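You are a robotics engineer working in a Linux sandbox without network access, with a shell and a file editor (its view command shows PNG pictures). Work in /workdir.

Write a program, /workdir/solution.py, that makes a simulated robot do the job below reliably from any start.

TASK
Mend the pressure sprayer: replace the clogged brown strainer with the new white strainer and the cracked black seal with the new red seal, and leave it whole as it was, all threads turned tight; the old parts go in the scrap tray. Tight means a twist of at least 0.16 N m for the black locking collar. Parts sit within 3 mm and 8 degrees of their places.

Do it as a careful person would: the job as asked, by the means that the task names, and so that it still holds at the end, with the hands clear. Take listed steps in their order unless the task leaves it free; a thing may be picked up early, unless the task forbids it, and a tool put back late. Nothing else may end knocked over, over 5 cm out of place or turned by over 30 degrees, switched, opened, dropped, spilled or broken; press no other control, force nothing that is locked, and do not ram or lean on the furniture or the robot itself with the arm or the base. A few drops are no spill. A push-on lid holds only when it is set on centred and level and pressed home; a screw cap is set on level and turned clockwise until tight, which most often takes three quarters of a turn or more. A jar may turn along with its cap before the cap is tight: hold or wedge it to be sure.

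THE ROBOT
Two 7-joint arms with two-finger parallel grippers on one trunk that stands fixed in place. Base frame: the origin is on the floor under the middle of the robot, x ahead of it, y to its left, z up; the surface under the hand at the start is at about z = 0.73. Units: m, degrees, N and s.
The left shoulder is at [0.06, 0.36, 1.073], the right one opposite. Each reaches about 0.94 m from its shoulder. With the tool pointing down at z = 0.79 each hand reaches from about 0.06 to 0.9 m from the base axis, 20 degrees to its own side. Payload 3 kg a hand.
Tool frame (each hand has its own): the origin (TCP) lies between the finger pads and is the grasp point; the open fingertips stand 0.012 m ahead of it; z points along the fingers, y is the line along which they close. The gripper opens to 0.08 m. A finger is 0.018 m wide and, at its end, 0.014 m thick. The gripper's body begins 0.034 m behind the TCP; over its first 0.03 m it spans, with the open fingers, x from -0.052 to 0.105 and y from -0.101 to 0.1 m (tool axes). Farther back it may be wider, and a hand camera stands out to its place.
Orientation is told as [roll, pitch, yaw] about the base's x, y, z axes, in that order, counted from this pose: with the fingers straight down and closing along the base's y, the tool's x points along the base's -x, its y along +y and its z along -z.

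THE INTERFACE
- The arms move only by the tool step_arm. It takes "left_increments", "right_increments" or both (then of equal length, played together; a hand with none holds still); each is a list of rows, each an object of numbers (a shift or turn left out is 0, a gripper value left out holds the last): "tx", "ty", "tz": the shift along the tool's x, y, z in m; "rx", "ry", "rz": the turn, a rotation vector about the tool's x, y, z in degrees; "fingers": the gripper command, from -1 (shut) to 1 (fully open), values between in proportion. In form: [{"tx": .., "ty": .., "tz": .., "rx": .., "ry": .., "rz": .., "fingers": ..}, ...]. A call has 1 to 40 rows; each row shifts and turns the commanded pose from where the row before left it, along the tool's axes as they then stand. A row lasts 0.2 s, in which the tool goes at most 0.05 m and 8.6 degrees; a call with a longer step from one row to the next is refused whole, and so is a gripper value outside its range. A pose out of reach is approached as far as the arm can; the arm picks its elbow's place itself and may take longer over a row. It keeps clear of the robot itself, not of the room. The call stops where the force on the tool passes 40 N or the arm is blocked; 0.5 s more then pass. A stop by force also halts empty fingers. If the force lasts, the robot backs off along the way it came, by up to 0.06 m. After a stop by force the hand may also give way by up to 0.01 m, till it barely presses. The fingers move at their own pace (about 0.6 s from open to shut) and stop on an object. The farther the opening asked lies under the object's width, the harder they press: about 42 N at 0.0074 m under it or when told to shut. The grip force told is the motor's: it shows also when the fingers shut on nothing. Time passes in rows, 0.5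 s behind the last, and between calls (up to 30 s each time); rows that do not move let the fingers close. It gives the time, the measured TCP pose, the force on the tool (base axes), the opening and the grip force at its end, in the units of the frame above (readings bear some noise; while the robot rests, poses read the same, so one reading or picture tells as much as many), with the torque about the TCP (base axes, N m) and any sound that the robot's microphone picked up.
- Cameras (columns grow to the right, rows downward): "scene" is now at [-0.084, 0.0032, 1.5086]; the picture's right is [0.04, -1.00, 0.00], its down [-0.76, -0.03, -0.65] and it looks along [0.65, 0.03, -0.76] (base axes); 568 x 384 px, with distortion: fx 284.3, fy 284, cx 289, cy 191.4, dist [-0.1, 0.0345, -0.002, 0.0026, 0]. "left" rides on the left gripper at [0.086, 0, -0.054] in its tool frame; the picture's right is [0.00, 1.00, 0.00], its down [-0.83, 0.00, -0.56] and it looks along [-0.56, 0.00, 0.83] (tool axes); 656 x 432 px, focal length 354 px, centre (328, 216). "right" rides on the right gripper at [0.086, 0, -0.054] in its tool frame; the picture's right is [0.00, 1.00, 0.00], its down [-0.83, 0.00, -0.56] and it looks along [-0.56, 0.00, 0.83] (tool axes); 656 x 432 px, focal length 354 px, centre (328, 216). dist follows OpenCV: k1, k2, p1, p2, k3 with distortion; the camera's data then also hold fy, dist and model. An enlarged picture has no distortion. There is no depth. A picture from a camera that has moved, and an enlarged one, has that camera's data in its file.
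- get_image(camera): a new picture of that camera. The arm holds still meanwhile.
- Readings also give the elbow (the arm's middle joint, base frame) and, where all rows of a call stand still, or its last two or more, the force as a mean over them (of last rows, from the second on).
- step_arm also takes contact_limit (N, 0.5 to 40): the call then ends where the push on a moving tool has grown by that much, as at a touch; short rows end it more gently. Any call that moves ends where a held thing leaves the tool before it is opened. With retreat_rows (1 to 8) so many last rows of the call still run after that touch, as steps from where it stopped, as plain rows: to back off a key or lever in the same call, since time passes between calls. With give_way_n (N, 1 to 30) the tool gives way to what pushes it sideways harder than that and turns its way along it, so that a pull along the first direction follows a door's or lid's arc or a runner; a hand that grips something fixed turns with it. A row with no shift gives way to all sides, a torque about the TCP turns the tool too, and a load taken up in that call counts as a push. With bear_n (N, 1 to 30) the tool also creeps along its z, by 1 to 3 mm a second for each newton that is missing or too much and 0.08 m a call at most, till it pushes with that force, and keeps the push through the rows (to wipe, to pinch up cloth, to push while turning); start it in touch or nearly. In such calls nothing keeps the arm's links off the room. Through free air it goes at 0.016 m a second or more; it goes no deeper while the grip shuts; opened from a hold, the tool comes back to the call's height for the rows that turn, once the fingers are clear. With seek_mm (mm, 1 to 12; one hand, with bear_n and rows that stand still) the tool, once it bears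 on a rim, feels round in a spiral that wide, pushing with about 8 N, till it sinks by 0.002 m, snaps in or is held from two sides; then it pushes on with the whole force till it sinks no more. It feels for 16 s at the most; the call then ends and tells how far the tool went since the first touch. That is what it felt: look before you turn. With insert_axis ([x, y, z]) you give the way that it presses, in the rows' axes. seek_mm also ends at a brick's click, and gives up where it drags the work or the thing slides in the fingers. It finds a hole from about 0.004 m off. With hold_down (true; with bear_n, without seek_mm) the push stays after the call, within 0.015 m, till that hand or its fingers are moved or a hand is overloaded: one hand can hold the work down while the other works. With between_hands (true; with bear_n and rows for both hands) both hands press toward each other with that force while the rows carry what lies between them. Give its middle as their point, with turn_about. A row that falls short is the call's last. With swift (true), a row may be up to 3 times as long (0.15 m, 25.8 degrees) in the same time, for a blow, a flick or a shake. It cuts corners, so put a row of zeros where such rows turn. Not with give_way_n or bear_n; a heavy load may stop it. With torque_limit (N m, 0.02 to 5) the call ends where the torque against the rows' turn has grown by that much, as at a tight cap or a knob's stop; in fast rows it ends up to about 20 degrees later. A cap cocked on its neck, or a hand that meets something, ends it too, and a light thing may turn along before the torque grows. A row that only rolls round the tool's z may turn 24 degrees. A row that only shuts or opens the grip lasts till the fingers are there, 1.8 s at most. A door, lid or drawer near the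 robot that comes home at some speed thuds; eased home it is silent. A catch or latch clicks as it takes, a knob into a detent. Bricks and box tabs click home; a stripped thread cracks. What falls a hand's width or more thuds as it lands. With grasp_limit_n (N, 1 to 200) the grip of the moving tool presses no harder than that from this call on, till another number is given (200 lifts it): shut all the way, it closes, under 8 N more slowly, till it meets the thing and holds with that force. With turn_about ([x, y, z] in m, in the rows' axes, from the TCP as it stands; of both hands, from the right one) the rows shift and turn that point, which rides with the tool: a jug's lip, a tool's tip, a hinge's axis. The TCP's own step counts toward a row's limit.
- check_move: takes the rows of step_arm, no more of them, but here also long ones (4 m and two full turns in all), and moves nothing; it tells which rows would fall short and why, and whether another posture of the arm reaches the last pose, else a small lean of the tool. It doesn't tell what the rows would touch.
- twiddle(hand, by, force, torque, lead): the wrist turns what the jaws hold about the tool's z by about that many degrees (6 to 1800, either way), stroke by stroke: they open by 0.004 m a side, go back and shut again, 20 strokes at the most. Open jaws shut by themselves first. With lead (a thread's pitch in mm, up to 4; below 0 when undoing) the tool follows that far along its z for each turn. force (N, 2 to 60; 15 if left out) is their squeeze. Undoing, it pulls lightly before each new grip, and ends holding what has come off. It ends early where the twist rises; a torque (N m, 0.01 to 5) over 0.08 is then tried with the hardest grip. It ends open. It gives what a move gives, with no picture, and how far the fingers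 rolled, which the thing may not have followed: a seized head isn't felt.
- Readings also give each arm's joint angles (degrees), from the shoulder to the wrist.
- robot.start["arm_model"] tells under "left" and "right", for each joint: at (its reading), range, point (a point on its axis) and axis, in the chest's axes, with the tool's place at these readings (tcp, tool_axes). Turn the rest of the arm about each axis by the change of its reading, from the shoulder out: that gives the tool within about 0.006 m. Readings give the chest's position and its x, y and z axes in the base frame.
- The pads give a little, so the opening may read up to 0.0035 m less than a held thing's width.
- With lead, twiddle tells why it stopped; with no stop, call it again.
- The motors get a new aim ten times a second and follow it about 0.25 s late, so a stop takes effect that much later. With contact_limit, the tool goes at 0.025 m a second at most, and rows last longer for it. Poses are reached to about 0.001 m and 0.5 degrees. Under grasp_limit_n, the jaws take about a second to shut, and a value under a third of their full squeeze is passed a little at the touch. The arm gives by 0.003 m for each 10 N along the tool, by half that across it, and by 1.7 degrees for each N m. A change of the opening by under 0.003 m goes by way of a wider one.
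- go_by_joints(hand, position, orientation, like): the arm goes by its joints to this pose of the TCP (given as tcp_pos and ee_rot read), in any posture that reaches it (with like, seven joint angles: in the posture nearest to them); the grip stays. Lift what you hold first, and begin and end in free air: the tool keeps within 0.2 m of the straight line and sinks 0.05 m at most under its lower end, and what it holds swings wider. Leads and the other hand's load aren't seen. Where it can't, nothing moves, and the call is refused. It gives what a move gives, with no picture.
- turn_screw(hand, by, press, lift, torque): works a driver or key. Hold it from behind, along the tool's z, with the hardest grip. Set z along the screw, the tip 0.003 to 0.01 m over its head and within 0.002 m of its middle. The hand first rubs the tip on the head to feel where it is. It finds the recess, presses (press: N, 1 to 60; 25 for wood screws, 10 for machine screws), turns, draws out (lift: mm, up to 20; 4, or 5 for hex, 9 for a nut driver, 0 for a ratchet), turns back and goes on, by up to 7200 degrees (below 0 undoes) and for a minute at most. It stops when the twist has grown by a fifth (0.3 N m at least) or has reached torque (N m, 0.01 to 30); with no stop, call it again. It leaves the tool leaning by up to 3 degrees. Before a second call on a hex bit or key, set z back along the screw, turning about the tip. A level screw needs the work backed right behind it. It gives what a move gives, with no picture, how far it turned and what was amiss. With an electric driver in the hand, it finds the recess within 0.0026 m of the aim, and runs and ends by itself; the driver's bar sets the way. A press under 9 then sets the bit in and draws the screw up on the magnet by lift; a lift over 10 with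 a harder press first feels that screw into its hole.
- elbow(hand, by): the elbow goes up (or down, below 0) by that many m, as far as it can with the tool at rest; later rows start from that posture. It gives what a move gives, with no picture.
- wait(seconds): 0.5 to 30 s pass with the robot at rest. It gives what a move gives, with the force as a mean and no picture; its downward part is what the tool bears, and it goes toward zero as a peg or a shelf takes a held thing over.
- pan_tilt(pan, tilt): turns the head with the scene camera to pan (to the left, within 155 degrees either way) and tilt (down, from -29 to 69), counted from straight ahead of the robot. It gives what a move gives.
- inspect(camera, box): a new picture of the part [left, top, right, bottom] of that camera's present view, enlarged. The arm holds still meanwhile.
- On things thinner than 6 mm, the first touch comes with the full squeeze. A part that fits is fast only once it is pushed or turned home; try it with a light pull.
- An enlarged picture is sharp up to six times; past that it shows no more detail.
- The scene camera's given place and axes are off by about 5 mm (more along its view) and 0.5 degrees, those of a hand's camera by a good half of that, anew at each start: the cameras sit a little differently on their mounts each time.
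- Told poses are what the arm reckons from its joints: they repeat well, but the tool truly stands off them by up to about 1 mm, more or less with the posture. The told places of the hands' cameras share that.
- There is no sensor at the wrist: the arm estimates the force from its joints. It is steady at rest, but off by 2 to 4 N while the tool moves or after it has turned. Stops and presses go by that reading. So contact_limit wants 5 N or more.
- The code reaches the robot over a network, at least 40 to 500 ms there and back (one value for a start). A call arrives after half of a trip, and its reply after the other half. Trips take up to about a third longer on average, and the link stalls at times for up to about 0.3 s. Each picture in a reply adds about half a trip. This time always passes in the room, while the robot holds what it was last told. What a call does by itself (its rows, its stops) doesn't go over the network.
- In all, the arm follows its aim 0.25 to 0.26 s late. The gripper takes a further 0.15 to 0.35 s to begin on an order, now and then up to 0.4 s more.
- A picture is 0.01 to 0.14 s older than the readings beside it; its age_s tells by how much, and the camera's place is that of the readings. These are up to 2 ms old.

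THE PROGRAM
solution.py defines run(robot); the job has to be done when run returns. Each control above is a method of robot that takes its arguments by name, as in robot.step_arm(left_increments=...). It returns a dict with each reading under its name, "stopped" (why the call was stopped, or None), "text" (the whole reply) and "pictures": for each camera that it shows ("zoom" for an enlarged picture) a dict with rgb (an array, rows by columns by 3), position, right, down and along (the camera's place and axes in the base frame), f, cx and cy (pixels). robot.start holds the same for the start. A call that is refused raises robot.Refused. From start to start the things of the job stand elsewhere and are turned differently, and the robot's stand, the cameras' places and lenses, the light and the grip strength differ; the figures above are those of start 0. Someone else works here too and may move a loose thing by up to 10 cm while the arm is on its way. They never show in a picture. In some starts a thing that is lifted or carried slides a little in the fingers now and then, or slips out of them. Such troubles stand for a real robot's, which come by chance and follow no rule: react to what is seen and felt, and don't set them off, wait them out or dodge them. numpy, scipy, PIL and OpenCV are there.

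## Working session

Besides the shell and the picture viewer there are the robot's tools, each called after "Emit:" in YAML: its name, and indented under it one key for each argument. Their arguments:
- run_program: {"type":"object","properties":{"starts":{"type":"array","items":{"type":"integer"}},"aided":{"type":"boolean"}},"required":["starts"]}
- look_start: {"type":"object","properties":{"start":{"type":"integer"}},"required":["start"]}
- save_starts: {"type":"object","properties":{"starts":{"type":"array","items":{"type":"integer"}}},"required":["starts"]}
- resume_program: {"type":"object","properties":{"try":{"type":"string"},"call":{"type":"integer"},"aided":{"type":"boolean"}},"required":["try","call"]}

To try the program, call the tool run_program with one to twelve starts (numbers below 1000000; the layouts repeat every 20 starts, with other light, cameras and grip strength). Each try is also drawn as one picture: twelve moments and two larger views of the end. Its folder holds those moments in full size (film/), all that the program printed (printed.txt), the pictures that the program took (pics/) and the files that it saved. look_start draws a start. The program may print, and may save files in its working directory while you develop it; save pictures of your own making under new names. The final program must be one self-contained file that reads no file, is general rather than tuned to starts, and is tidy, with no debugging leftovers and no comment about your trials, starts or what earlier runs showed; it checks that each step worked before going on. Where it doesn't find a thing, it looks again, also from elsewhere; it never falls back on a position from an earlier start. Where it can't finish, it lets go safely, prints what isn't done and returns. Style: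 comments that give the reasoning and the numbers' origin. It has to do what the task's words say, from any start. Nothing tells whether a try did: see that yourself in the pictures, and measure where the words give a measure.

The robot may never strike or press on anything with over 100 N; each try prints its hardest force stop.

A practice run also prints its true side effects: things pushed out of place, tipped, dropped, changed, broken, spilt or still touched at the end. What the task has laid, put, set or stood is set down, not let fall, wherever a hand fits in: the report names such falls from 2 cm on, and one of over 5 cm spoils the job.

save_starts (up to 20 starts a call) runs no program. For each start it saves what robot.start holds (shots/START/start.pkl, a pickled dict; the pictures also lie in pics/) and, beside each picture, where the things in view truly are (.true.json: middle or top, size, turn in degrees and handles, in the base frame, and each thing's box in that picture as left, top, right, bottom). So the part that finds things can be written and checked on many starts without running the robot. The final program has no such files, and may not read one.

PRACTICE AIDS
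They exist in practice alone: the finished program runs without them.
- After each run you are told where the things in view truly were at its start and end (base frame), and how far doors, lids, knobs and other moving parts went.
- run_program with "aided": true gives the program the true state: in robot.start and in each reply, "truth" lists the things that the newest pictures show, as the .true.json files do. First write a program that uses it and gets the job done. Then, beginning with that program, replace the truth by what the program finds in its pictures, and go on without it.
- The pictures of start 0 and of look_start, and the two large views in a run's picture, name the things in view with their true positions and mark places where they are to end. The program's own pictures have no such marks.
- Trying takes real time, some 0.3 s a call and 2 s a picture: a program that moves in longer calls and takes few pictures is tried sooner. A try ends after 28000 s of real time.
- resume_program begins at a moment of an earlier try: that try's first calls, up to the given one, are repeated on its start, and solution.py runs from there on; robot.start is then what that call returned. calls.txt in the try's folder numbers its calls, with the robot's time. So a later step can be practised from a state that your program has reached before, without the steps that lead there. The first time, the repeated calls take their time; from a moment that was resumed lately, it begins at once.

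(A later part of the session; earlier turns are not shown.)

View /tmp/a.png

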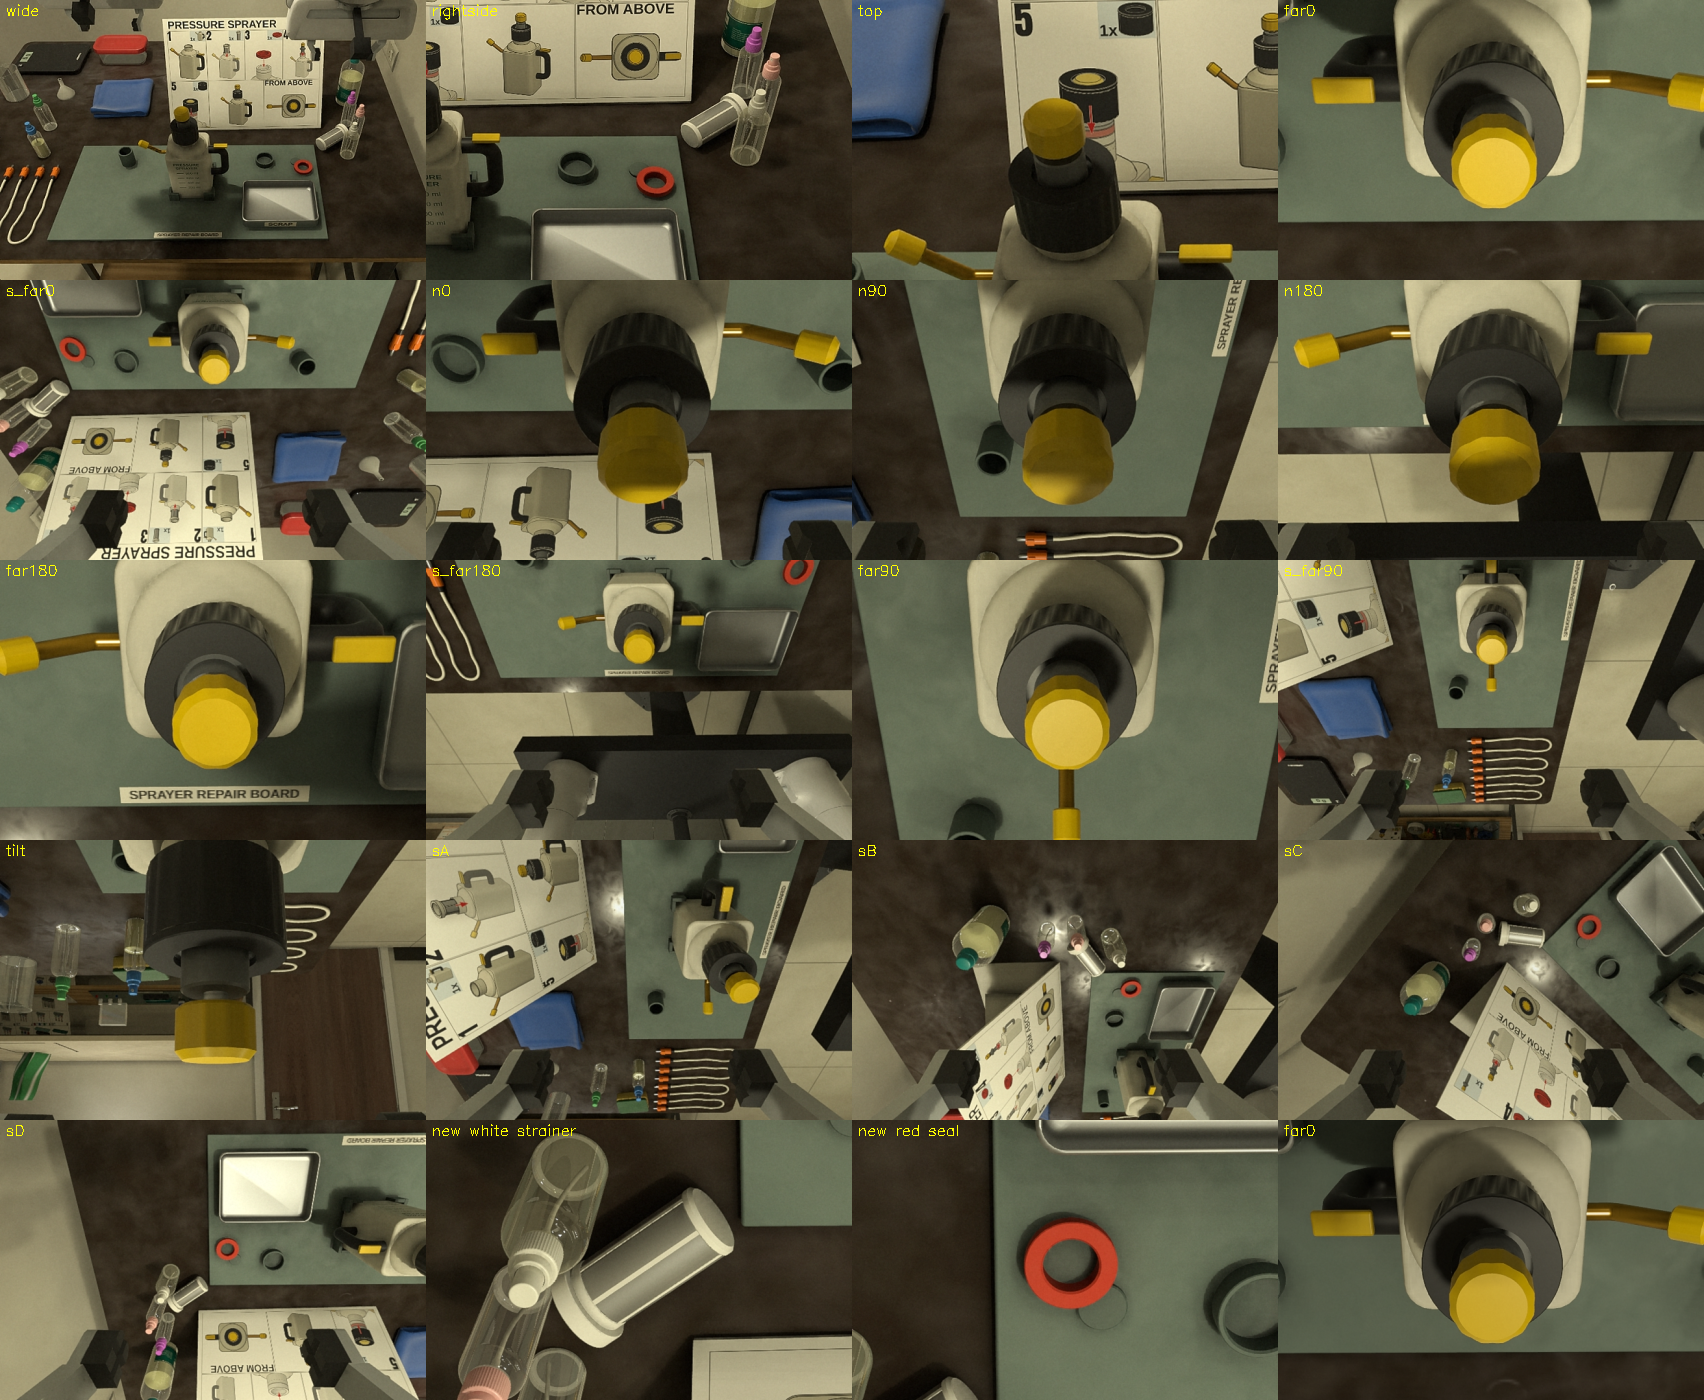

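```bash
cd /workdir && ls . src dev tools && cat build.sh && cat src/a_head.py src/b_shapes.py
```

```text
.:
build.sh
dev
pics
runs
shots
solution.py
src
start0
tools

dev:
core.py
lib0.py

src:
a_head.py
b_shapes.py
c_vision.py

tools:
cam.py
dbg.py
mont.py
#!/bin/bash
cd /workdir; cat src/[a-y]_*.py > dev/core.py
"""Mend the pressure sprayer: new strainer, new seal, old parts into the scrap tray.

The leaflet gives the stack on the tank's neck, from below: strainer, seal, pump, collar.
All four are turned parts, so one method finds them all: the edges of a solid of revolution
are fitted to the pictures. The fits have under a millimetre of play, so each hand's camera
is first calibrated on the sprayer, and each part is measured again as it sits in the fingers.

Units: m, degrees, N; tables of shapes are in mm.
"""
import itertools

import cv2
import numpy as np
from scipy import ndimage
from scipy.optimize import least_squares
from scipy.spatial.transform import Rotation

MM = 0.001
X, Y, UP = np.eye(3)


# ---------------------------------------------------------------------------- geometry

def unit(v):
    v = np.asarray(v, float)
    return v / np.maximum(np.linalg.norm(v, axis=-1, keepdims=True), 1e-12)


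def spin(axis, degrees):
    """The matrix of a turn about an axis."""
    return Rotation.from_rotvec(unit(axis) * degrees, degrees=True).as_matrix()


def rotvec(matrix):
    """The rotation vector of a matrix, in degrees."""
    return Rotation.from_matrix(matrix).as_rotvec(degrees=True)


def angle(a, b):
    return float(np.degrees(np.arccos(np.clip(unit(a) @ unit(b), -1, 1))))


def across(axis):
    """Two unit vectors square to the axis and to each other."""
    first = unit(np.cross(axis, X if abs(axis[0]) < 0.7 else Y))
    return first, np.cross(axis, first)


def swing(a, b):
    """The smallest turn that takes direction a to direction b."""
    normal = np.cross(a, b)
    return spin(normal if np.linalg.norm(normal) > 1e-9 else across(a)[0], angle(a, b))


def at_height(point, z):
    return np.array([point[0], point[1], z])


def apart(a, b):
    """The distance of two points as seen from above."""
    return float(np.hypot(a[0] - b[0], a[1] - b[1]))


class Pose:
    """Where a thing is: the middle of its foot and its axes (columns; z is its own 'up')."""

    def __init__(self, foot, axes=None):
        self.foot = np.array(foot, float)
        self.axes = np.eye(3) if axes is None else axes

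    @property
    def up(self):
        return self.axes[:, 2]

    def at(self, height):
        return self.foot + self.up * height

    def to_world(self, points):
        return points @ self.axes.T + self.foot

    def to_local(self, points):
        return (points - self.foot) @ self.axes

    def shifted(self, by):
        return Pose(self.foot + by, self.axes)

    def turned(self, turn, about):
        return Pose(about + turn @ (self.foot - about), turn @ self.axes)

    def inverse(self):
        return Pose(-self.foot @ self.axes, self.axes.T)

    def __matmul__(self, inner):
        return Pose(self.to_world(inner.foot), self.axes @ inner.axes)


class Turned:
    """A solid of revolution, given by its outline as (radius, height) in mm.

    The outline runs outward along the underside, up the outside and inward over the top.
    The corners listed in `faint` show no dependable line and are left out of the edges.
    """

    def __init__(self, outline, faint=()):
        self.outline = np.array(outline, float) * MM
        self.radius, self.height = self.outline.max(axis=0)
        self.middle = UP * (self.height + self.outline[:, 1].min()) / 2
        self.steps = np.roll(self.outline, -1, axis=0) - self.outline
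        turn = np.linspace(0, 2 * np.pi, 48, endpoint=False)
        out = np.c_[np.cos(turn), np.sin(turn), 0 * turn]
        rings = [r * out + z * UP for k, (r, z) in enumerate(self.outline) if r > 0 and k not in faint]
        self.rings = np.vstack(rings), np.tile(np.cross(UP, out), (len(rings), 1))

    def hides(self, points, eye):
        """Which points the solid hides from the eye: each ray is cut with each cone and disc."""
        ray = unit(eye - points)
        a = (ray[:, :2] ** 2).sum(1)[:, None]
        b = (ray[:, :2] * points[:, :2]).sum(1)[:, None]
        c = (points[:, :2] ** 2).sum(1)[:, None]
        z, rise = points[:, 2:], ray[:, 2:]
        (r0, z0), (dr, dz) = self.outline.T, self.steps.T
        flat = np.abs(dz) < 1e-9
        own = 0.7 * MM                      # a cut nearer than this is the point's own surface
        with np.errstate(all="ignore"):
            t = (z0 - z) / rise
            share = (np.sqrt(a * t * t + 2 * b * t + c) - r0) / dr
            hit = flat & (t > own) & (share >= 0) & (share <= 1)
            start, slope = r0 + dr / dz * (z - z0), dr / dz * rise
            qa, qb, qc = a - slope ** 2, b - start * slope, c - start ** 2
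            for sign in (-1, 1):
                t = (-qb + sign * np.sqrt(qb * qb - qa * qc)) / qa
                share = (z + t * rise - z0) / dz
                hit |= ~flat & (t > own) & (share >= 0) & (share <= 1)
        return hit.any(axis=1)

    def edges(self, eye):
        """Points and directions of the corner lines and silhouettes that the eye sees."""
        points, directions = [self.rings[0]], [self.rings[1]]
        far, bearing = np.hypot(eye[0], eye[1]) + 1e-9, np.arctan2(eye[1], eye[0])
        for (r, z), (dr, dz) in zip(self.outline, self.steps):
            if dz < 3 * MM:
                continue
            grazing = (r + dr / dz * (eye[2] - z)) / far
            if abs(grazing) < 1:
                count = int(np.ceil(dz / (3 * MM)))
                share = (np.arange(count)[:, None] + 0.5) / count
                for turn in bearing + np.arccos(grazing) * np.array([-1, 1]):
                    out = np.array([np.cos(turn), np.sin(turn), 0])
                    points.append((r + dr * share) * out + (z + dz * share) * UP)
                    directions.append(np.tile(unit(dr * out + dz * UP), (count, 1)))
        points, directions = np.vstack(points), np.vstack(directions)
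        seen = ~self.hides(points, eye)
        return points[seen], directions[seen]

    def skin(self, low=-1.0, high=1.0, spacing=5 * MM):
        """Points spread over the surface between two heights."""
        points = []
        for corner, step in zip(self.outline, self.steps):
            count = round(np.linalg.norm(step) / spacing + 0.2)
            for r, z in corner + step * (np.arange(count)[:, None] + 0.5) / max(count, 1):
                if r > 0 and low <= z <= high:
                    turn = np.linspace(0, 2 * np.pi, max(4, int(2 * np.pi * r / spacing)), endpoint=False)
                    points.append(np.c_[r * np.cos(turn), r * np.sin(turn), z + 0 * turn])
        return np.vstack(points)

    def lowest(self, pose):
        """The height of the solid's lowest point."""
        r, z = self.outline.T
        return pose.foot[2] + (z * pose.up[2] - r * np.hypot(*pose.up[:2])).min()


class Frame:
    """A thing known by straight edges, given as pairs of end points in mm."""

    def __init__(self, lines, spacing):
        points, directions = [], []
        for a, b in np.array(lines, float) * MM:
            count = int(np.linalg.norm(b - a) / spacing) + 1
            points.append(a + (b - a) * (np.arange(count)[:, None] + 0.5) / count)
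            directions.append(np.tile(unit(b - a), (count, 1)))
        self.lines = np.vstack(points), np.vstack(directions)
        self.middle = self.lines[0].mean(axis=0)

    def edges(self, _eye):
        return self.lines


# ---------------------------------------------------------------------------- the things
HEAD = Turned([(0, -11), (23, -11), (23, 0), (28.5, 0), (28.5, 37), (16.5, 37), (16.5, 32), (13.3, 32), (13.3, 50), (5, 50), (5, 57), (14, 57), (15.6, 58.5), (15.6, 74.5), (13, 76.5), (0, 76.5)], faint=(1, 2, 6, 7, 9, 10, 11))
```

```bash
cd /workdir && cat src/c_vision.py tools/dbg.py /tmp/t1.py dev/lib0.py tools/cam.py; nproc; free -g
```

```text
# ---------------------------------------------------------------------------- pictures

def sample(image, pixels):
    """An image's values at (column, row) places of any shape, interpolated."""
    flat = pixels.reshape(-1, 2).astype(np.float32)
    count = len(flat)
    flat = np.pad(flat, ((0, -count % 1000 + 1000), (0, 0))).reshape(-1, 1000, 2)  # remap limits a side's length
    values = cv2.remap(image, flat, None, cv2.INTER_LINEAR, borderMode=cv2.BORDER_REPLICATE)
    return values.reshape(-1, *image.shape[2:])[:count].reshape(pixels.shape[:-1] + image.shape[2:])


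class View:
    """A picture without distortion, with its camera (axes: right, down, along).

    `blinds` are boxes (pose, low corner, high corner) that block the sight, such as the fingers.
    """

    def __init__(self, picture, mount=None, blinds=()):
        self.rgb = picture["rgb"]
        axes = Rotation.from_matrix(np.column_stack([picture[k] for k in ("right", "down", "along")])).as_matrix()
        self.told = Pose(picture["position"], axes)
        self.camera = self.told @ mount if mount else self.told
        self.f = picture["f"]
        self.centre = np.array([picture["cx"], picture["cy"]]) - 0.5    # told from the pixels' corners
        self.blinds = list(blinds)
        # In logarithms an edge is as strong in the shade as in the light; the offset tames the grain.
        self.smooth = cv2.GaussianBlur(self.rgb.astype(np.float32), (0, 0), 0.8)
        self.log = np.log(self.smooth + 14)
        self.grains = {}

    def project(self, points):
        local = self.camera.to_local(points)
        return self.centre + self.f * local[..., :2] / np.maximum(local[..., 2:], 1e-3)

    def slopes(self, points):
        """How each point's pixel moves with the point (n x 2 x 3)."""
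        local, axes = self.camera.to_local(points), self.camera.axes.T
        depth = local[:, 2, None, None]
        return self.f / depth * (axes[:2] - local[:, :2, None] / depth * axes[2])

    def scale(self, point):
        """Pixels per metre at a point."""
        return self.f / max(self.camera.to_local(point)[2], 0.02)

    def on_plane(self, pixels, z):
        rays = np.c_[(np.atleast_2d(pixels) - self.centre) / self.f, np.ones(len(np.atleast_2d(pixels)))]
        rays = rays @ self.camera.axes.T
        return self.camera.foot + rays * (z - self.camera.foot[2]) / np.minimum(rays[:, 2:], -1e-3)

    def sees(self, points, others=()):
        """Which points lie in the picture and are hidden by no blind and none of the other solids."""
        pixels, (rows, columns) = self.project(points), self.rgb.shape[:2]
        seen = np.all((pixels > 2) & (pixels < [columns - 3, rows - 3]), axis=1)
        for pose, low, high in self.blinds:
            eye = pose.to_local(self.camera.foot)
            way = pose.to_local(points) - eye + 1e-12
            near, far = (low - eye) / way, (high - eye) / way
            enter, leave = np.minimum(near, far).max(axis=1), np.maximum(near, far).min(axis=1)
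            seen &= ~((enter < leave) & (enter < 1) & (leave > 0))
        for shape, pose in others:
            seen &= ~shape.hides(pose.to_local(points), pose.to_local(self.camera.foot))
        return seen

    def outline(self, shape, pose, others=()):
        """A shape's visible edges: points, pixels and the edges' normals in the picture."""
        points, directions = shape.edges(pose.to_local(self.camera.foot))
        points, directions = pose.to_world(points), directions @ pose.axes.T
        seen = self.sees(points, others)
        points, directions = points[seen], directions[seen]
        along = unit(np.einsum("nij,nj->ni", self.slopes(points), directions))
        return points, self.project(points), along[:, ::-1] * [1, -1]

    def grain(self, blur):
        """The edges' directions as (cos, sin) of twice their angle, near 1 in length at any clear edge."""
        blur = 2 ** (round(2 * np.log2(max(blur, 0.7))) / 2)
        if blur not in self.grains:
            image = cv2.GaussianBlur(self.log, (0, 0), 0.6 * blur)
            gx, gy = (cv2.Sobel(image, cv2.CV_32F, i, 1 - i) / 8 for i in (1, 0))
            xx, yy, xy = (gx * gx).mean(2), (gy * gy).mean(2), (gx * gy).mean(2)
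            floor = (0.03 / np.hypot(0.6 * blur, 1)) ** 2      # a step of some 8 % counts half
            self.grains[blur] = np.float32(np.dstack([xx - yy, 2 * xy]) / (xx + yy + floor)[..., None])
        return self.grains[blur]

    def nearest_edges(self, pixels, normals, reach):
        """How far along each normal the picture's edge lies (pixels), and how clear it is (0..1)."""
        reach = max(reach, 1.5)
        steps = np.arange(-np.ceil(2 * reach) - 3, np.ceil(2 * reach) + 4) / 2
        line = pixels[:, None] + steps[:, None] * normals[:, None]
        beside = normals[:, None, ::-1] * [1, -1]
        strips = [sample(self.log, line + k * beside) for k in (-2, 0, 2)]
        profile = np.mean(strips, axis=0)
        slope = np.sqrt(((profile[:, 2:] - profile[:, :-2]) ** 2).mean(axis=2))
        askew = np.sqrt(((strips[2] - strips[0])[:, 2:-2] ** 2).mean(axis=2)) / 4
        before, peak, after, steps = slope[:, :-2], slope[:, 1:-1], slope[:, 2:], steps[2:-2]
        clear = peak ** 2 / (peak ** 2 + 0.02 ** 2 + (2 * askew) ** 2)
        clear *= (peak >= before) & (peak > after)
        best = np.argmax(clear * peak ** 0.3 * np.exp(-(steps / reach) ** 2), axis=1)
        before, peak, after, clear = (a[np.arange(len(a)), best] for a in (before, peak, after, clear))
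        fine = 0.25 * (after - before) / np.maximum(2 * peak - before - after, 1e-9)
        return steps[best] + np.clip(fine, -0.5, 0.5), clear


def match(views, shape, pose, shifts, blur, others=()):
    """For each shift of a pose, how well the shape's edges run with the pictures' (0: chance, 1: all)."""
    total, count = np.zeros(len(shifts)), 20            # few edges in sight prove little
    for view in views:
        points, pixels, normals = view.outline(shape, pose, others)
        if len(points):
            points, pixels, (nx, ny) = points[::2], pixels[::2], normals[::2].T
            moved = pixels + (shifts @ view.slopes(points).reshape(-1, 3).T).reshape(len(shifts), -1, 2)
            grain = sample(view.grain(blur * view.scale(points[0])), moved)
            total += grain.reshape(len(shifts), -1) @ np.c_[nx * nx - ny * ny, 2 * nx * ny].ravel()
            count += len(points)
    return total / count


def lattice(reach, step):
    """Shifts that fill a box of the given half sizes."""
    lines = [np.arange(-int(r / step), int(r / step) + 1) * step for r in reach]
    return np.stack(np.meshgrid(*lines, indexing="ij"), axis=-1).reshape(-1, 3)


def best_match(views, shape, poses, shifts, blur, others=()):
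    """The best of all the poses with all the shifts, as (score, pose)."""
    found = []
    for pose in poses:
        scores = match(views, shape, pose, shifts, blur, others)
        found.append((scores.max(), pose.shifted(shifts[scores.argmax()])))
    return max(found, key=lambda item: item[0])


class Fit:
    """A shape's pose refined on the edges of one or more pictures.

    `shift` (m) and `turn` (degrees) tell how far the pose may be off along and about each of the
    `axes`; they hold it where the pictures leave it open. `share` is the part of the expected edges
    that was found, and `weight` the inverse covariance of the place.
    """

    def __init__(self, views, shape, pose, shift, turn, others=(), reach=2 * MM, axes=np.eye(3), grade=0.2 * MM):
        spread = np.r_[np.broadcast_to(shift, 3), np.radians(np.broadcast_to(turn, 3))]
        both = np.kron(np.eye(2), axes)
        prior = both @ np.diag(1 / np.maximum(spread, 1e-6) ** 2) @ both.T
        moved = np.zeros(6)
        for width in np.r_[np.geomspace(reach, 2.5 * grade, 6), [2.5 * grade] * 2]:
            middle = pose.to_world(shape.middle)
            normal, pull, found, self.count = prior.copy(), -prior @ moved, 0.0, 0
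            for view in views:
                points, pixels, normals = view.outline(shape, pose, others)
                if not len(points):
                    continue
                scale = view.scale(middle)
                misses, clear = view.nearest_edges(pixels, normals, width * scale)
                rows = np.einsum("ni,nij->nj", normals, view.slopes(points))
                rows = np.c_[rows, np.cross(points - middle, rows)]
                noise = np.hypot(0.3, grade * scale)
                # Neighbouring edge points err together, so each counts as a quarter of a reading.
                weights = clear / (1 + (misses / max(0.5 * width * scale, 0.7)) ** 2) ** 2 / (4 * noise ** 2)
                normal += rows.T @ (rows * weights[:, None])
                pull += rows.T @ (weights * misses)
                found += np.sum((clear > 0.4) & (np.abs(misses) < 2 * noise))
                self.count += len(points)
            step = np.linalg.solve(normal, pull)
            moved += step
            pose = pose.turned(Rotation.from_rotvec(step[3:]).as_matrix(), middle).shifted(step[:3])
        self.pose, self.share = pose, found / max(self.count, 40)
        self.weight = np.linalg.inv(np.linalg.inv(normal)[:3, :3])


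import sys; sys.path.insert(0,'/workdir/dev'); sys.path.insert(0,'/workdir/tools')
from core import *
import pickle,json,glob,time
from cam import load
np.set_printoptions(precision=2,suppress=True,linewidth=170)
def draw(view,items,tag='',gamma=0.6,size=None,up=1):
    im=(255*(view.rgb/255)**gamma).astype('uint8').copy()
    if up!=1: im=cv2.resize(im,None,fx=up,fy=up,interpolation=cv2.INTER_CUBIC)
    for k,it in enumerate(items):
        for p in view.outline(*it)[1]:
            cv2.circle(im,tuple(np.int32(((p+.5)*up-.5)*16)),16,[(0,255,0),(255,0,255),(0,255,255),(255,255,0)][k%4],-1,cv2.LINE_AA,4)
    if size: im=cv2.resize(im,size,interpolation=cv2.INTER_AREA)
    cv2.putText(im,tag,(4,14),0,0.45,(255,255,0))
    return im
def sheet(ims,cols,out='/tmp/a.png'):
    h=max(i.shape[0] for i in ims); w=max(i.shape[1] for i in ims)
    M=np.zeros(((len(ims)+cols-1)//cols*h,cols*w,3),'uint8')
    for k,i in enumerate(ims): M[k//cols*h:k//cols*h+i.shape[0],k%cols*w:k%cols*w+i.shape[1]]=i
    cv2.imwrite(out,M[...,::-1])
def ringres(shape,obs,reach=1*MM):
    """per outline corner / side: dr,dz (mm) that the pictures ask for. obs=[(view,pose,others)]"""
    acc={}
    for view,pose,others in obs:
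        P,px,n=view.outline(shape,pose,others)
        if not len(P): continue
        m,c=view.nearest_edges(px,n,reach*view.scale(P[0]))
        L=pose.to_local(P); r=np.hypot(L[:,0],L[:,1]); out=unit(L*[1,1,0])@pose.axes.T
        J=np.einsum('ni,nij->nj',n,view.slopes(P))/view.scale(P[0]); m=m/view.scale(P[0])/MM
        for i in range(len(P)):
            d=np.hypot(*(shape.outline-[r[i],L[i,2]]).T); k=d.argmin()
            key=('ring',int(k),*np.round(shape.outline[k]/MM,1).tolist()) if d[k]<1e-6 else ('side',0,round(r[i]/MM,1),0)
            acc.setdefault(key,[]).append((J[i]@out[i],J[i]@pose.up,m[i],c[i]))
    for key in sorted(acc):
        a=np.array(acc[key]); x=np.zeros(2)
        for it in range(8):
            e=a[:,2]-a[:,:2]@x; w=a[:,3]/(1+(e/0.25)**2)**2
            x=np.linalg.solve(a[:,:2].T@(a[:,:2]*w[:,None])+np.eye(2)*.3,a[:,:2].T@(w*a[:,2]))
        print(key,'n',len(a),'dr,dz',x,'found %.2f'%np.mean((a[:,3]>.4)&(abs(e)<.3)))
from dbg import *
obs=[];ims=[]
for s in (7,11,15,18):
    d=pickle.load(open(f'runs/009_start{s}/data.pkl','rb'))
    N=np.r_[d['T']['black locking collar']['centre'][:2],0.9033]
    for h in ('right','left'):
        t0=time.time()
        E=[e for e in d['D'] if e['h']==h and e['tag'] in ('far0','n0','n90','n180','far180','far90','tilt')]
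        V=[View(e['pic']) for e in E]; mount=Pose([0,0,0]); pose=Pose(N)
        for it in range(3):
            F=[]
            for v in V:
                v.camera=v.told@mount
                p=pose
                if it==0: sc,p=best_match([v],HEAD,[pose],lattice([.012,.012,.006],1.5*MM)@v.camera.axes.T,1*MM)
                F.append(Fit([v],HEAD,p,0.01,0))
            loc=[v.camera.to_local(f.pose.at(0.05)) for v,f in zip(V,F)]
            W=[np.linalg.cholesky(np.linalg.inv(np.linalg.inv(f.weight)+np.eye(3)*(0.15*MM)**2)).T for f in F]
            def res(x):
                m=Pose(x[:3],Rotation.from_rotvec(x[3:6]).as_matrix())
                return np.r_[np.concatenate([w@((v.told@m).to_world(l)-x[6:]) for v,l,w in zip(V,loc,W)]),x[:3]/0.004,x[3:6]/0.006]
            r=least_squares(res,np.r_[np.zeros(6),pose.at(0.05)],x_scale=1e-3); x=r.x
            mount=Pose(x[:3],Rotation.from_rotvec(x[3:6]).as_matrix()); pose=Pose(x[6:]-UP*0.05)
        print(s,h,'mount',x[:3]/MM,np.degrees(x[3:6]),'err',(pose.foot-N)/MM,'share',np.array([f.share for f in F]),'cost %.1f t %.1f'%(r.cost,time.time()-t0))
        if s==7: print(np.array([(f.pose.foot-pose.foot)@v.camera.axes/MM for f,v in zip(F,V)]).T)
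        obs+=[(v,pose,()) for v in V]
        if s==7 and h=='right': ims=[draw(V[i],[(HEAD,pose)]) for i in (0,1,6)]
ringres(HEAD,obs,1.5*MM); sheet(ims,3)
import numpy as np, json, pickle
from scipy.spatial.transform import Rotation as Rot
R0=np.diag([-1.,1,-1])
LOG=open('log.txt','w')
def log(*a):
    print(*[np.round(x,4).tolist() if isinstance(x,np.ndarray) else x for x in a],file=LOG,flush=True)
def ori(yaw=0,pitch=0,roll=0):
    return Rot.from_euler('xyz',[roll,pitch,yaw],degrees=True).as_matrix()@R0
KEEP=('strainer','seal','pump','collar','tank','tray')
class Bot:
    def __init__(s,robot):
        s.r=robot; s.last=dict(robot.start); s.T={}
        s.up(robot.start)
        if 'left_tcp_pos' not in s.last: s.up(robot.wait(seconds=0.5))
        s.cmd={}
        for h in ('left','right'): s.sync(h)
    def sync(s,h):
        e=np.array(s.last[h+'_ee_rot'][::-1]); ref=s.cmd[h][1][0] if h in s.cmd else -60
        e[0]=(e[0]-ref+180)%360-180+ref
        s.cmd[h]=(s.pos(h),e)
    def up(s,r):
        s.last.update(r)
        for t in r.get('truth',[]) or []: s.T[t['name']]=t
        return r
    def truth(s,*keys):
        o=[]
        for t in s.last.get('truth',[]):
            if any(k in t['name'] for k in (keys or KEEP)): o.append(f"{' '.join(t['name'].split()[-2:])} {t.get('centre',t.get('top'))} y{t.get('yaw')} t{t.get('tilt')} {t.get('foot_top_z')}")
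        log('   T',' | '.join(o))
    def pos(s,h): return np.array(s.last[h+'_tcp_pos'])
    def rot(s,h):
        r=s.last[h+'_ee_rot']; return ori(r[2],r[1],r[0])
    def show(s,h,tag=''):
        L=s.last
        log(tag,'t',L['time_s'],L[h+'_tcp_pos'],L[h+'_ee_rot'],'F',L[h+'_ft_force'],'M',L[h+'_wrist_torque'],'w',L[h+'_gripper_width'],L[h+'_grasp_force'],'stop',bool(L['stopped']))
        for l in L['text'].split('\n'):
            if not l.startswith(('left_','right_','time_s','chest','head pan','left joints allow','right joints allow')): log('     >',l[:200])
    def rows(s,h,rows,**kw):
        return s.up(s.r.step_arm(**{h+'_increments':rows},**kw))
    def move(s,h,p=None,e=None,step=0.04,turn=8,fingers=None,settle=0,**kw):
        p0,e0=s.cmd[h]
        e=e0 if e is None else np.r_[np.atleast_1d(e),0,0][:3].astype(float)
        p=p0 if p is None else np.array(p,float)
        n=max(1,int(np.ceil(max(np.linalg.norm(p-p0)/step,np.abs(e-e0).sum()/turn))))
        rows=[];Rc=ori(*e0)
        for i in range(n):
            Rn=ori(*(e0+(e-e0)*(i+1)/n))
            t=Rc.T@(p-p0)/n; rv=Rot.from_matrix(Rc.T@Rn).as_rotvec(degrees=True)
            row={k:float(v) for k,v in zip(('tx','ty','tz','rx','ry','rz'),[*t,*rv]) if abs(v)>1e-9 or k=='tz'}
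            if fingers is not None: row['fingers']=fingers
            rows.append(row); Rc=Rn
        rows+=[{'tx':0.0}]*settle
        for i in range(0,len(rows),40):
            r=s.rows(h,rows[i:i+40],**kw)
            if r['stopped']: break
        s.cmd[h]=(p,e)
        if r['stopped'] or 'bear_n' in kw or 'give_way_n' in kw or 'out of reach' in r['text']: s.sync(h)
        return r
    def grip(s,h,w,**kw):
        return s.rows(h,[{'fingers':float(np.clip(w/0.04-1,-1,1))}],**kw)
    def img(s,c):
        return s.up(s.r.get_image(camera=c))['pictures'][c]
    def zoom(s,h,P,size):
        R=s.rot(h); C=s.pos(h)+R@np.array([0.086,0,-0.054])
        d=R.T@(np.array(P)-C)
        x,y,z=d[1],-0.827*d[0]-0.5625*d[2],-0.5625*d[0]+0.827*d[2]
        u,v=328+354*x/z,216+354*y/z; r=354*size/z/2
        box=[int(max(0,u-r)),int(max(0,v-r)),int(min(656,u+r)),int(min(432,v+r))]
        return s.up(s.r.inspect(camera=h,box=box))['pictures']['zoom']
import json,numpy as np
from PIL import Image
def load(f):
    f=f.replace('.png','')
    d=json.load(open(f+'.json')); d={k:(np.array(v) if isinstance(v,list) else v) for k,v in d.items()}
    d['rgb']=np.array(Image.open(f+'.png').convert('RGB')); return d
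def ray(d,u,v):
    return d['along']+d['right']*(u-d['cx'])/d['f']+d['down']*(v-d['cy'])/d['f']
def onz(d,u,v,z):
    r=ray(d,u,v); return d['position']+r*(z-d['position'][2])/r[2]
2
               total        used        free      shared  buff/cache   available
Mem:               3           0           3           0           0           3
Swap:              0           0           0
```

```bash
cd /workdir && echo $PYTHONPATH && cat > /workdir/py <<'E'
#!/bin/bash
cd /workdir; ./build.sh; PYTHONPATH=$PYTHONPATH:/workdir/tools exec python3 "$@"
E
chmod +x py build.sh; ./py /tmp/t1.py
```

```text
7 right mount [-1.51 -1.23 -2.47] [-0.12  0.17  0.1 ] err [ 0.94  1.09 -0.47] share [0.94 0.75 0.73 0.77 0.91 0.87 0.7 ] cost 20.3 t 0.7
[[-0.13  0.14  0.05  0.03 -0.    0.1  -0.22]
 [-0.55 -0.07  0.11 -0.07 -0.68 -0.36 -0.04]
 [ 1.4  -0.07 -0.39 -0.18  2.06  0.86  0.01]]
7 left mount [-0.4  -5.34 -1.83] [ 0.04 -0.07 -0.05] err [1.19 0.12 0.46] share [0.94 0.74 0.76 0.77 0.9  0.92 0.72] cost 39.9 t 0.6
[[ 0.05 -0.06  0.04  0.02 -0.06  0.05 -0.01]
 [-0.83  0.12 -0.    0.19 -0.56 -0.48  0.04]
 [ 2.15 -0.32 -0.66 -0.85  1.69  1.86 -0.14]]
11 right mount [-2.81  0.63 -9.03] [-0.09  0.1   0.07] err [ 0.75 -1.45 -0.47] share [0.93 0.77 0.76 0.82 0.88 0.89 0.67] cost 29.5 t 0.7
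11 left mount [-0.07  2.14  1.33] [-0.18 -0.08 -0.11] err [ 0.96 -0.37  0.38] share [0.95 0.7  0.79 0.81 0.89 0.89 0.65] cost 28.6 t 0.6
15 right mount [-3.09  1.94 -3.36] [0.04 0.15 0.14] err [-1.1  -0.7  -1.13] share [0.9  0.75 0.7  0.78 0.92 0.93 0.68] cost 31.9 t 0.7
15 left mount [-1.23  2.31 -2.6 ] [-0.1  -0.29 -0.23] err [-0.38  0.15  1.15] share [0.94 0.75 0.8  0.76 0.89 0.91 0.74] cost 28.4 t 0.6
18 right mount [-1.11 -5.18 -6.45] [-0.17  0.1   0.22] err [-0.8  -0.33 -1.26] share [0.89 0.68 0.68 0.72 0.79 0.8  0.58] cost 44.2 t 0.6
18 left mount [-0.65 -1.7   0.43] [-0.05 -0.05 -0.03] err [-0.    1.13  0.91] share [0.92 0.77 0.74 0.79 0.92 0.94 0.67] cost 33.4 t 0.6
('ring', 3, 28.5, 0.0) n 1026 dr,dz [-0.16 -0.25] found 0.82
('ring', 4, 28.5, 37.0) n 2131 dr,dz [0.  0.2] found 0.71
('ring', 5, 16.5, 37.0) n 1641 dr,dz [0.26 0.12] found 0.68
('ring', 8, 13.3, 50.0) n 967 dr,dz [ 0.28 -0.13] found 0.40
('ring', 12, 15.6, 58.5) n 1199 dr,dz [-0.04 -0.01] found 0.67
('ring', 13, 15.6, 74.5) n 2505 dr,dz [-0.1 -0.3] found 0.53
('ring', 14, 13.0, 76.5) n 2688 dr,dz [-0.21  0.46] found 0.52
('side', 0, np.float64(5.0), 0) n 26 dr,dz [-0.21 -0.  ] found 0.23
('side', 0, np.float64(13.3), 0) n 440 dr,dz [ 0.47 -0.  ] found 0.72
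('side', 0, np.float64(15.6), 0) n 672 dr,dz [0.12 0.  ] found 0.63
('side', 0, np.float64(28.5), 0) n 1456 dr,dz [ 0.04 -0.  ] found 0.82
```

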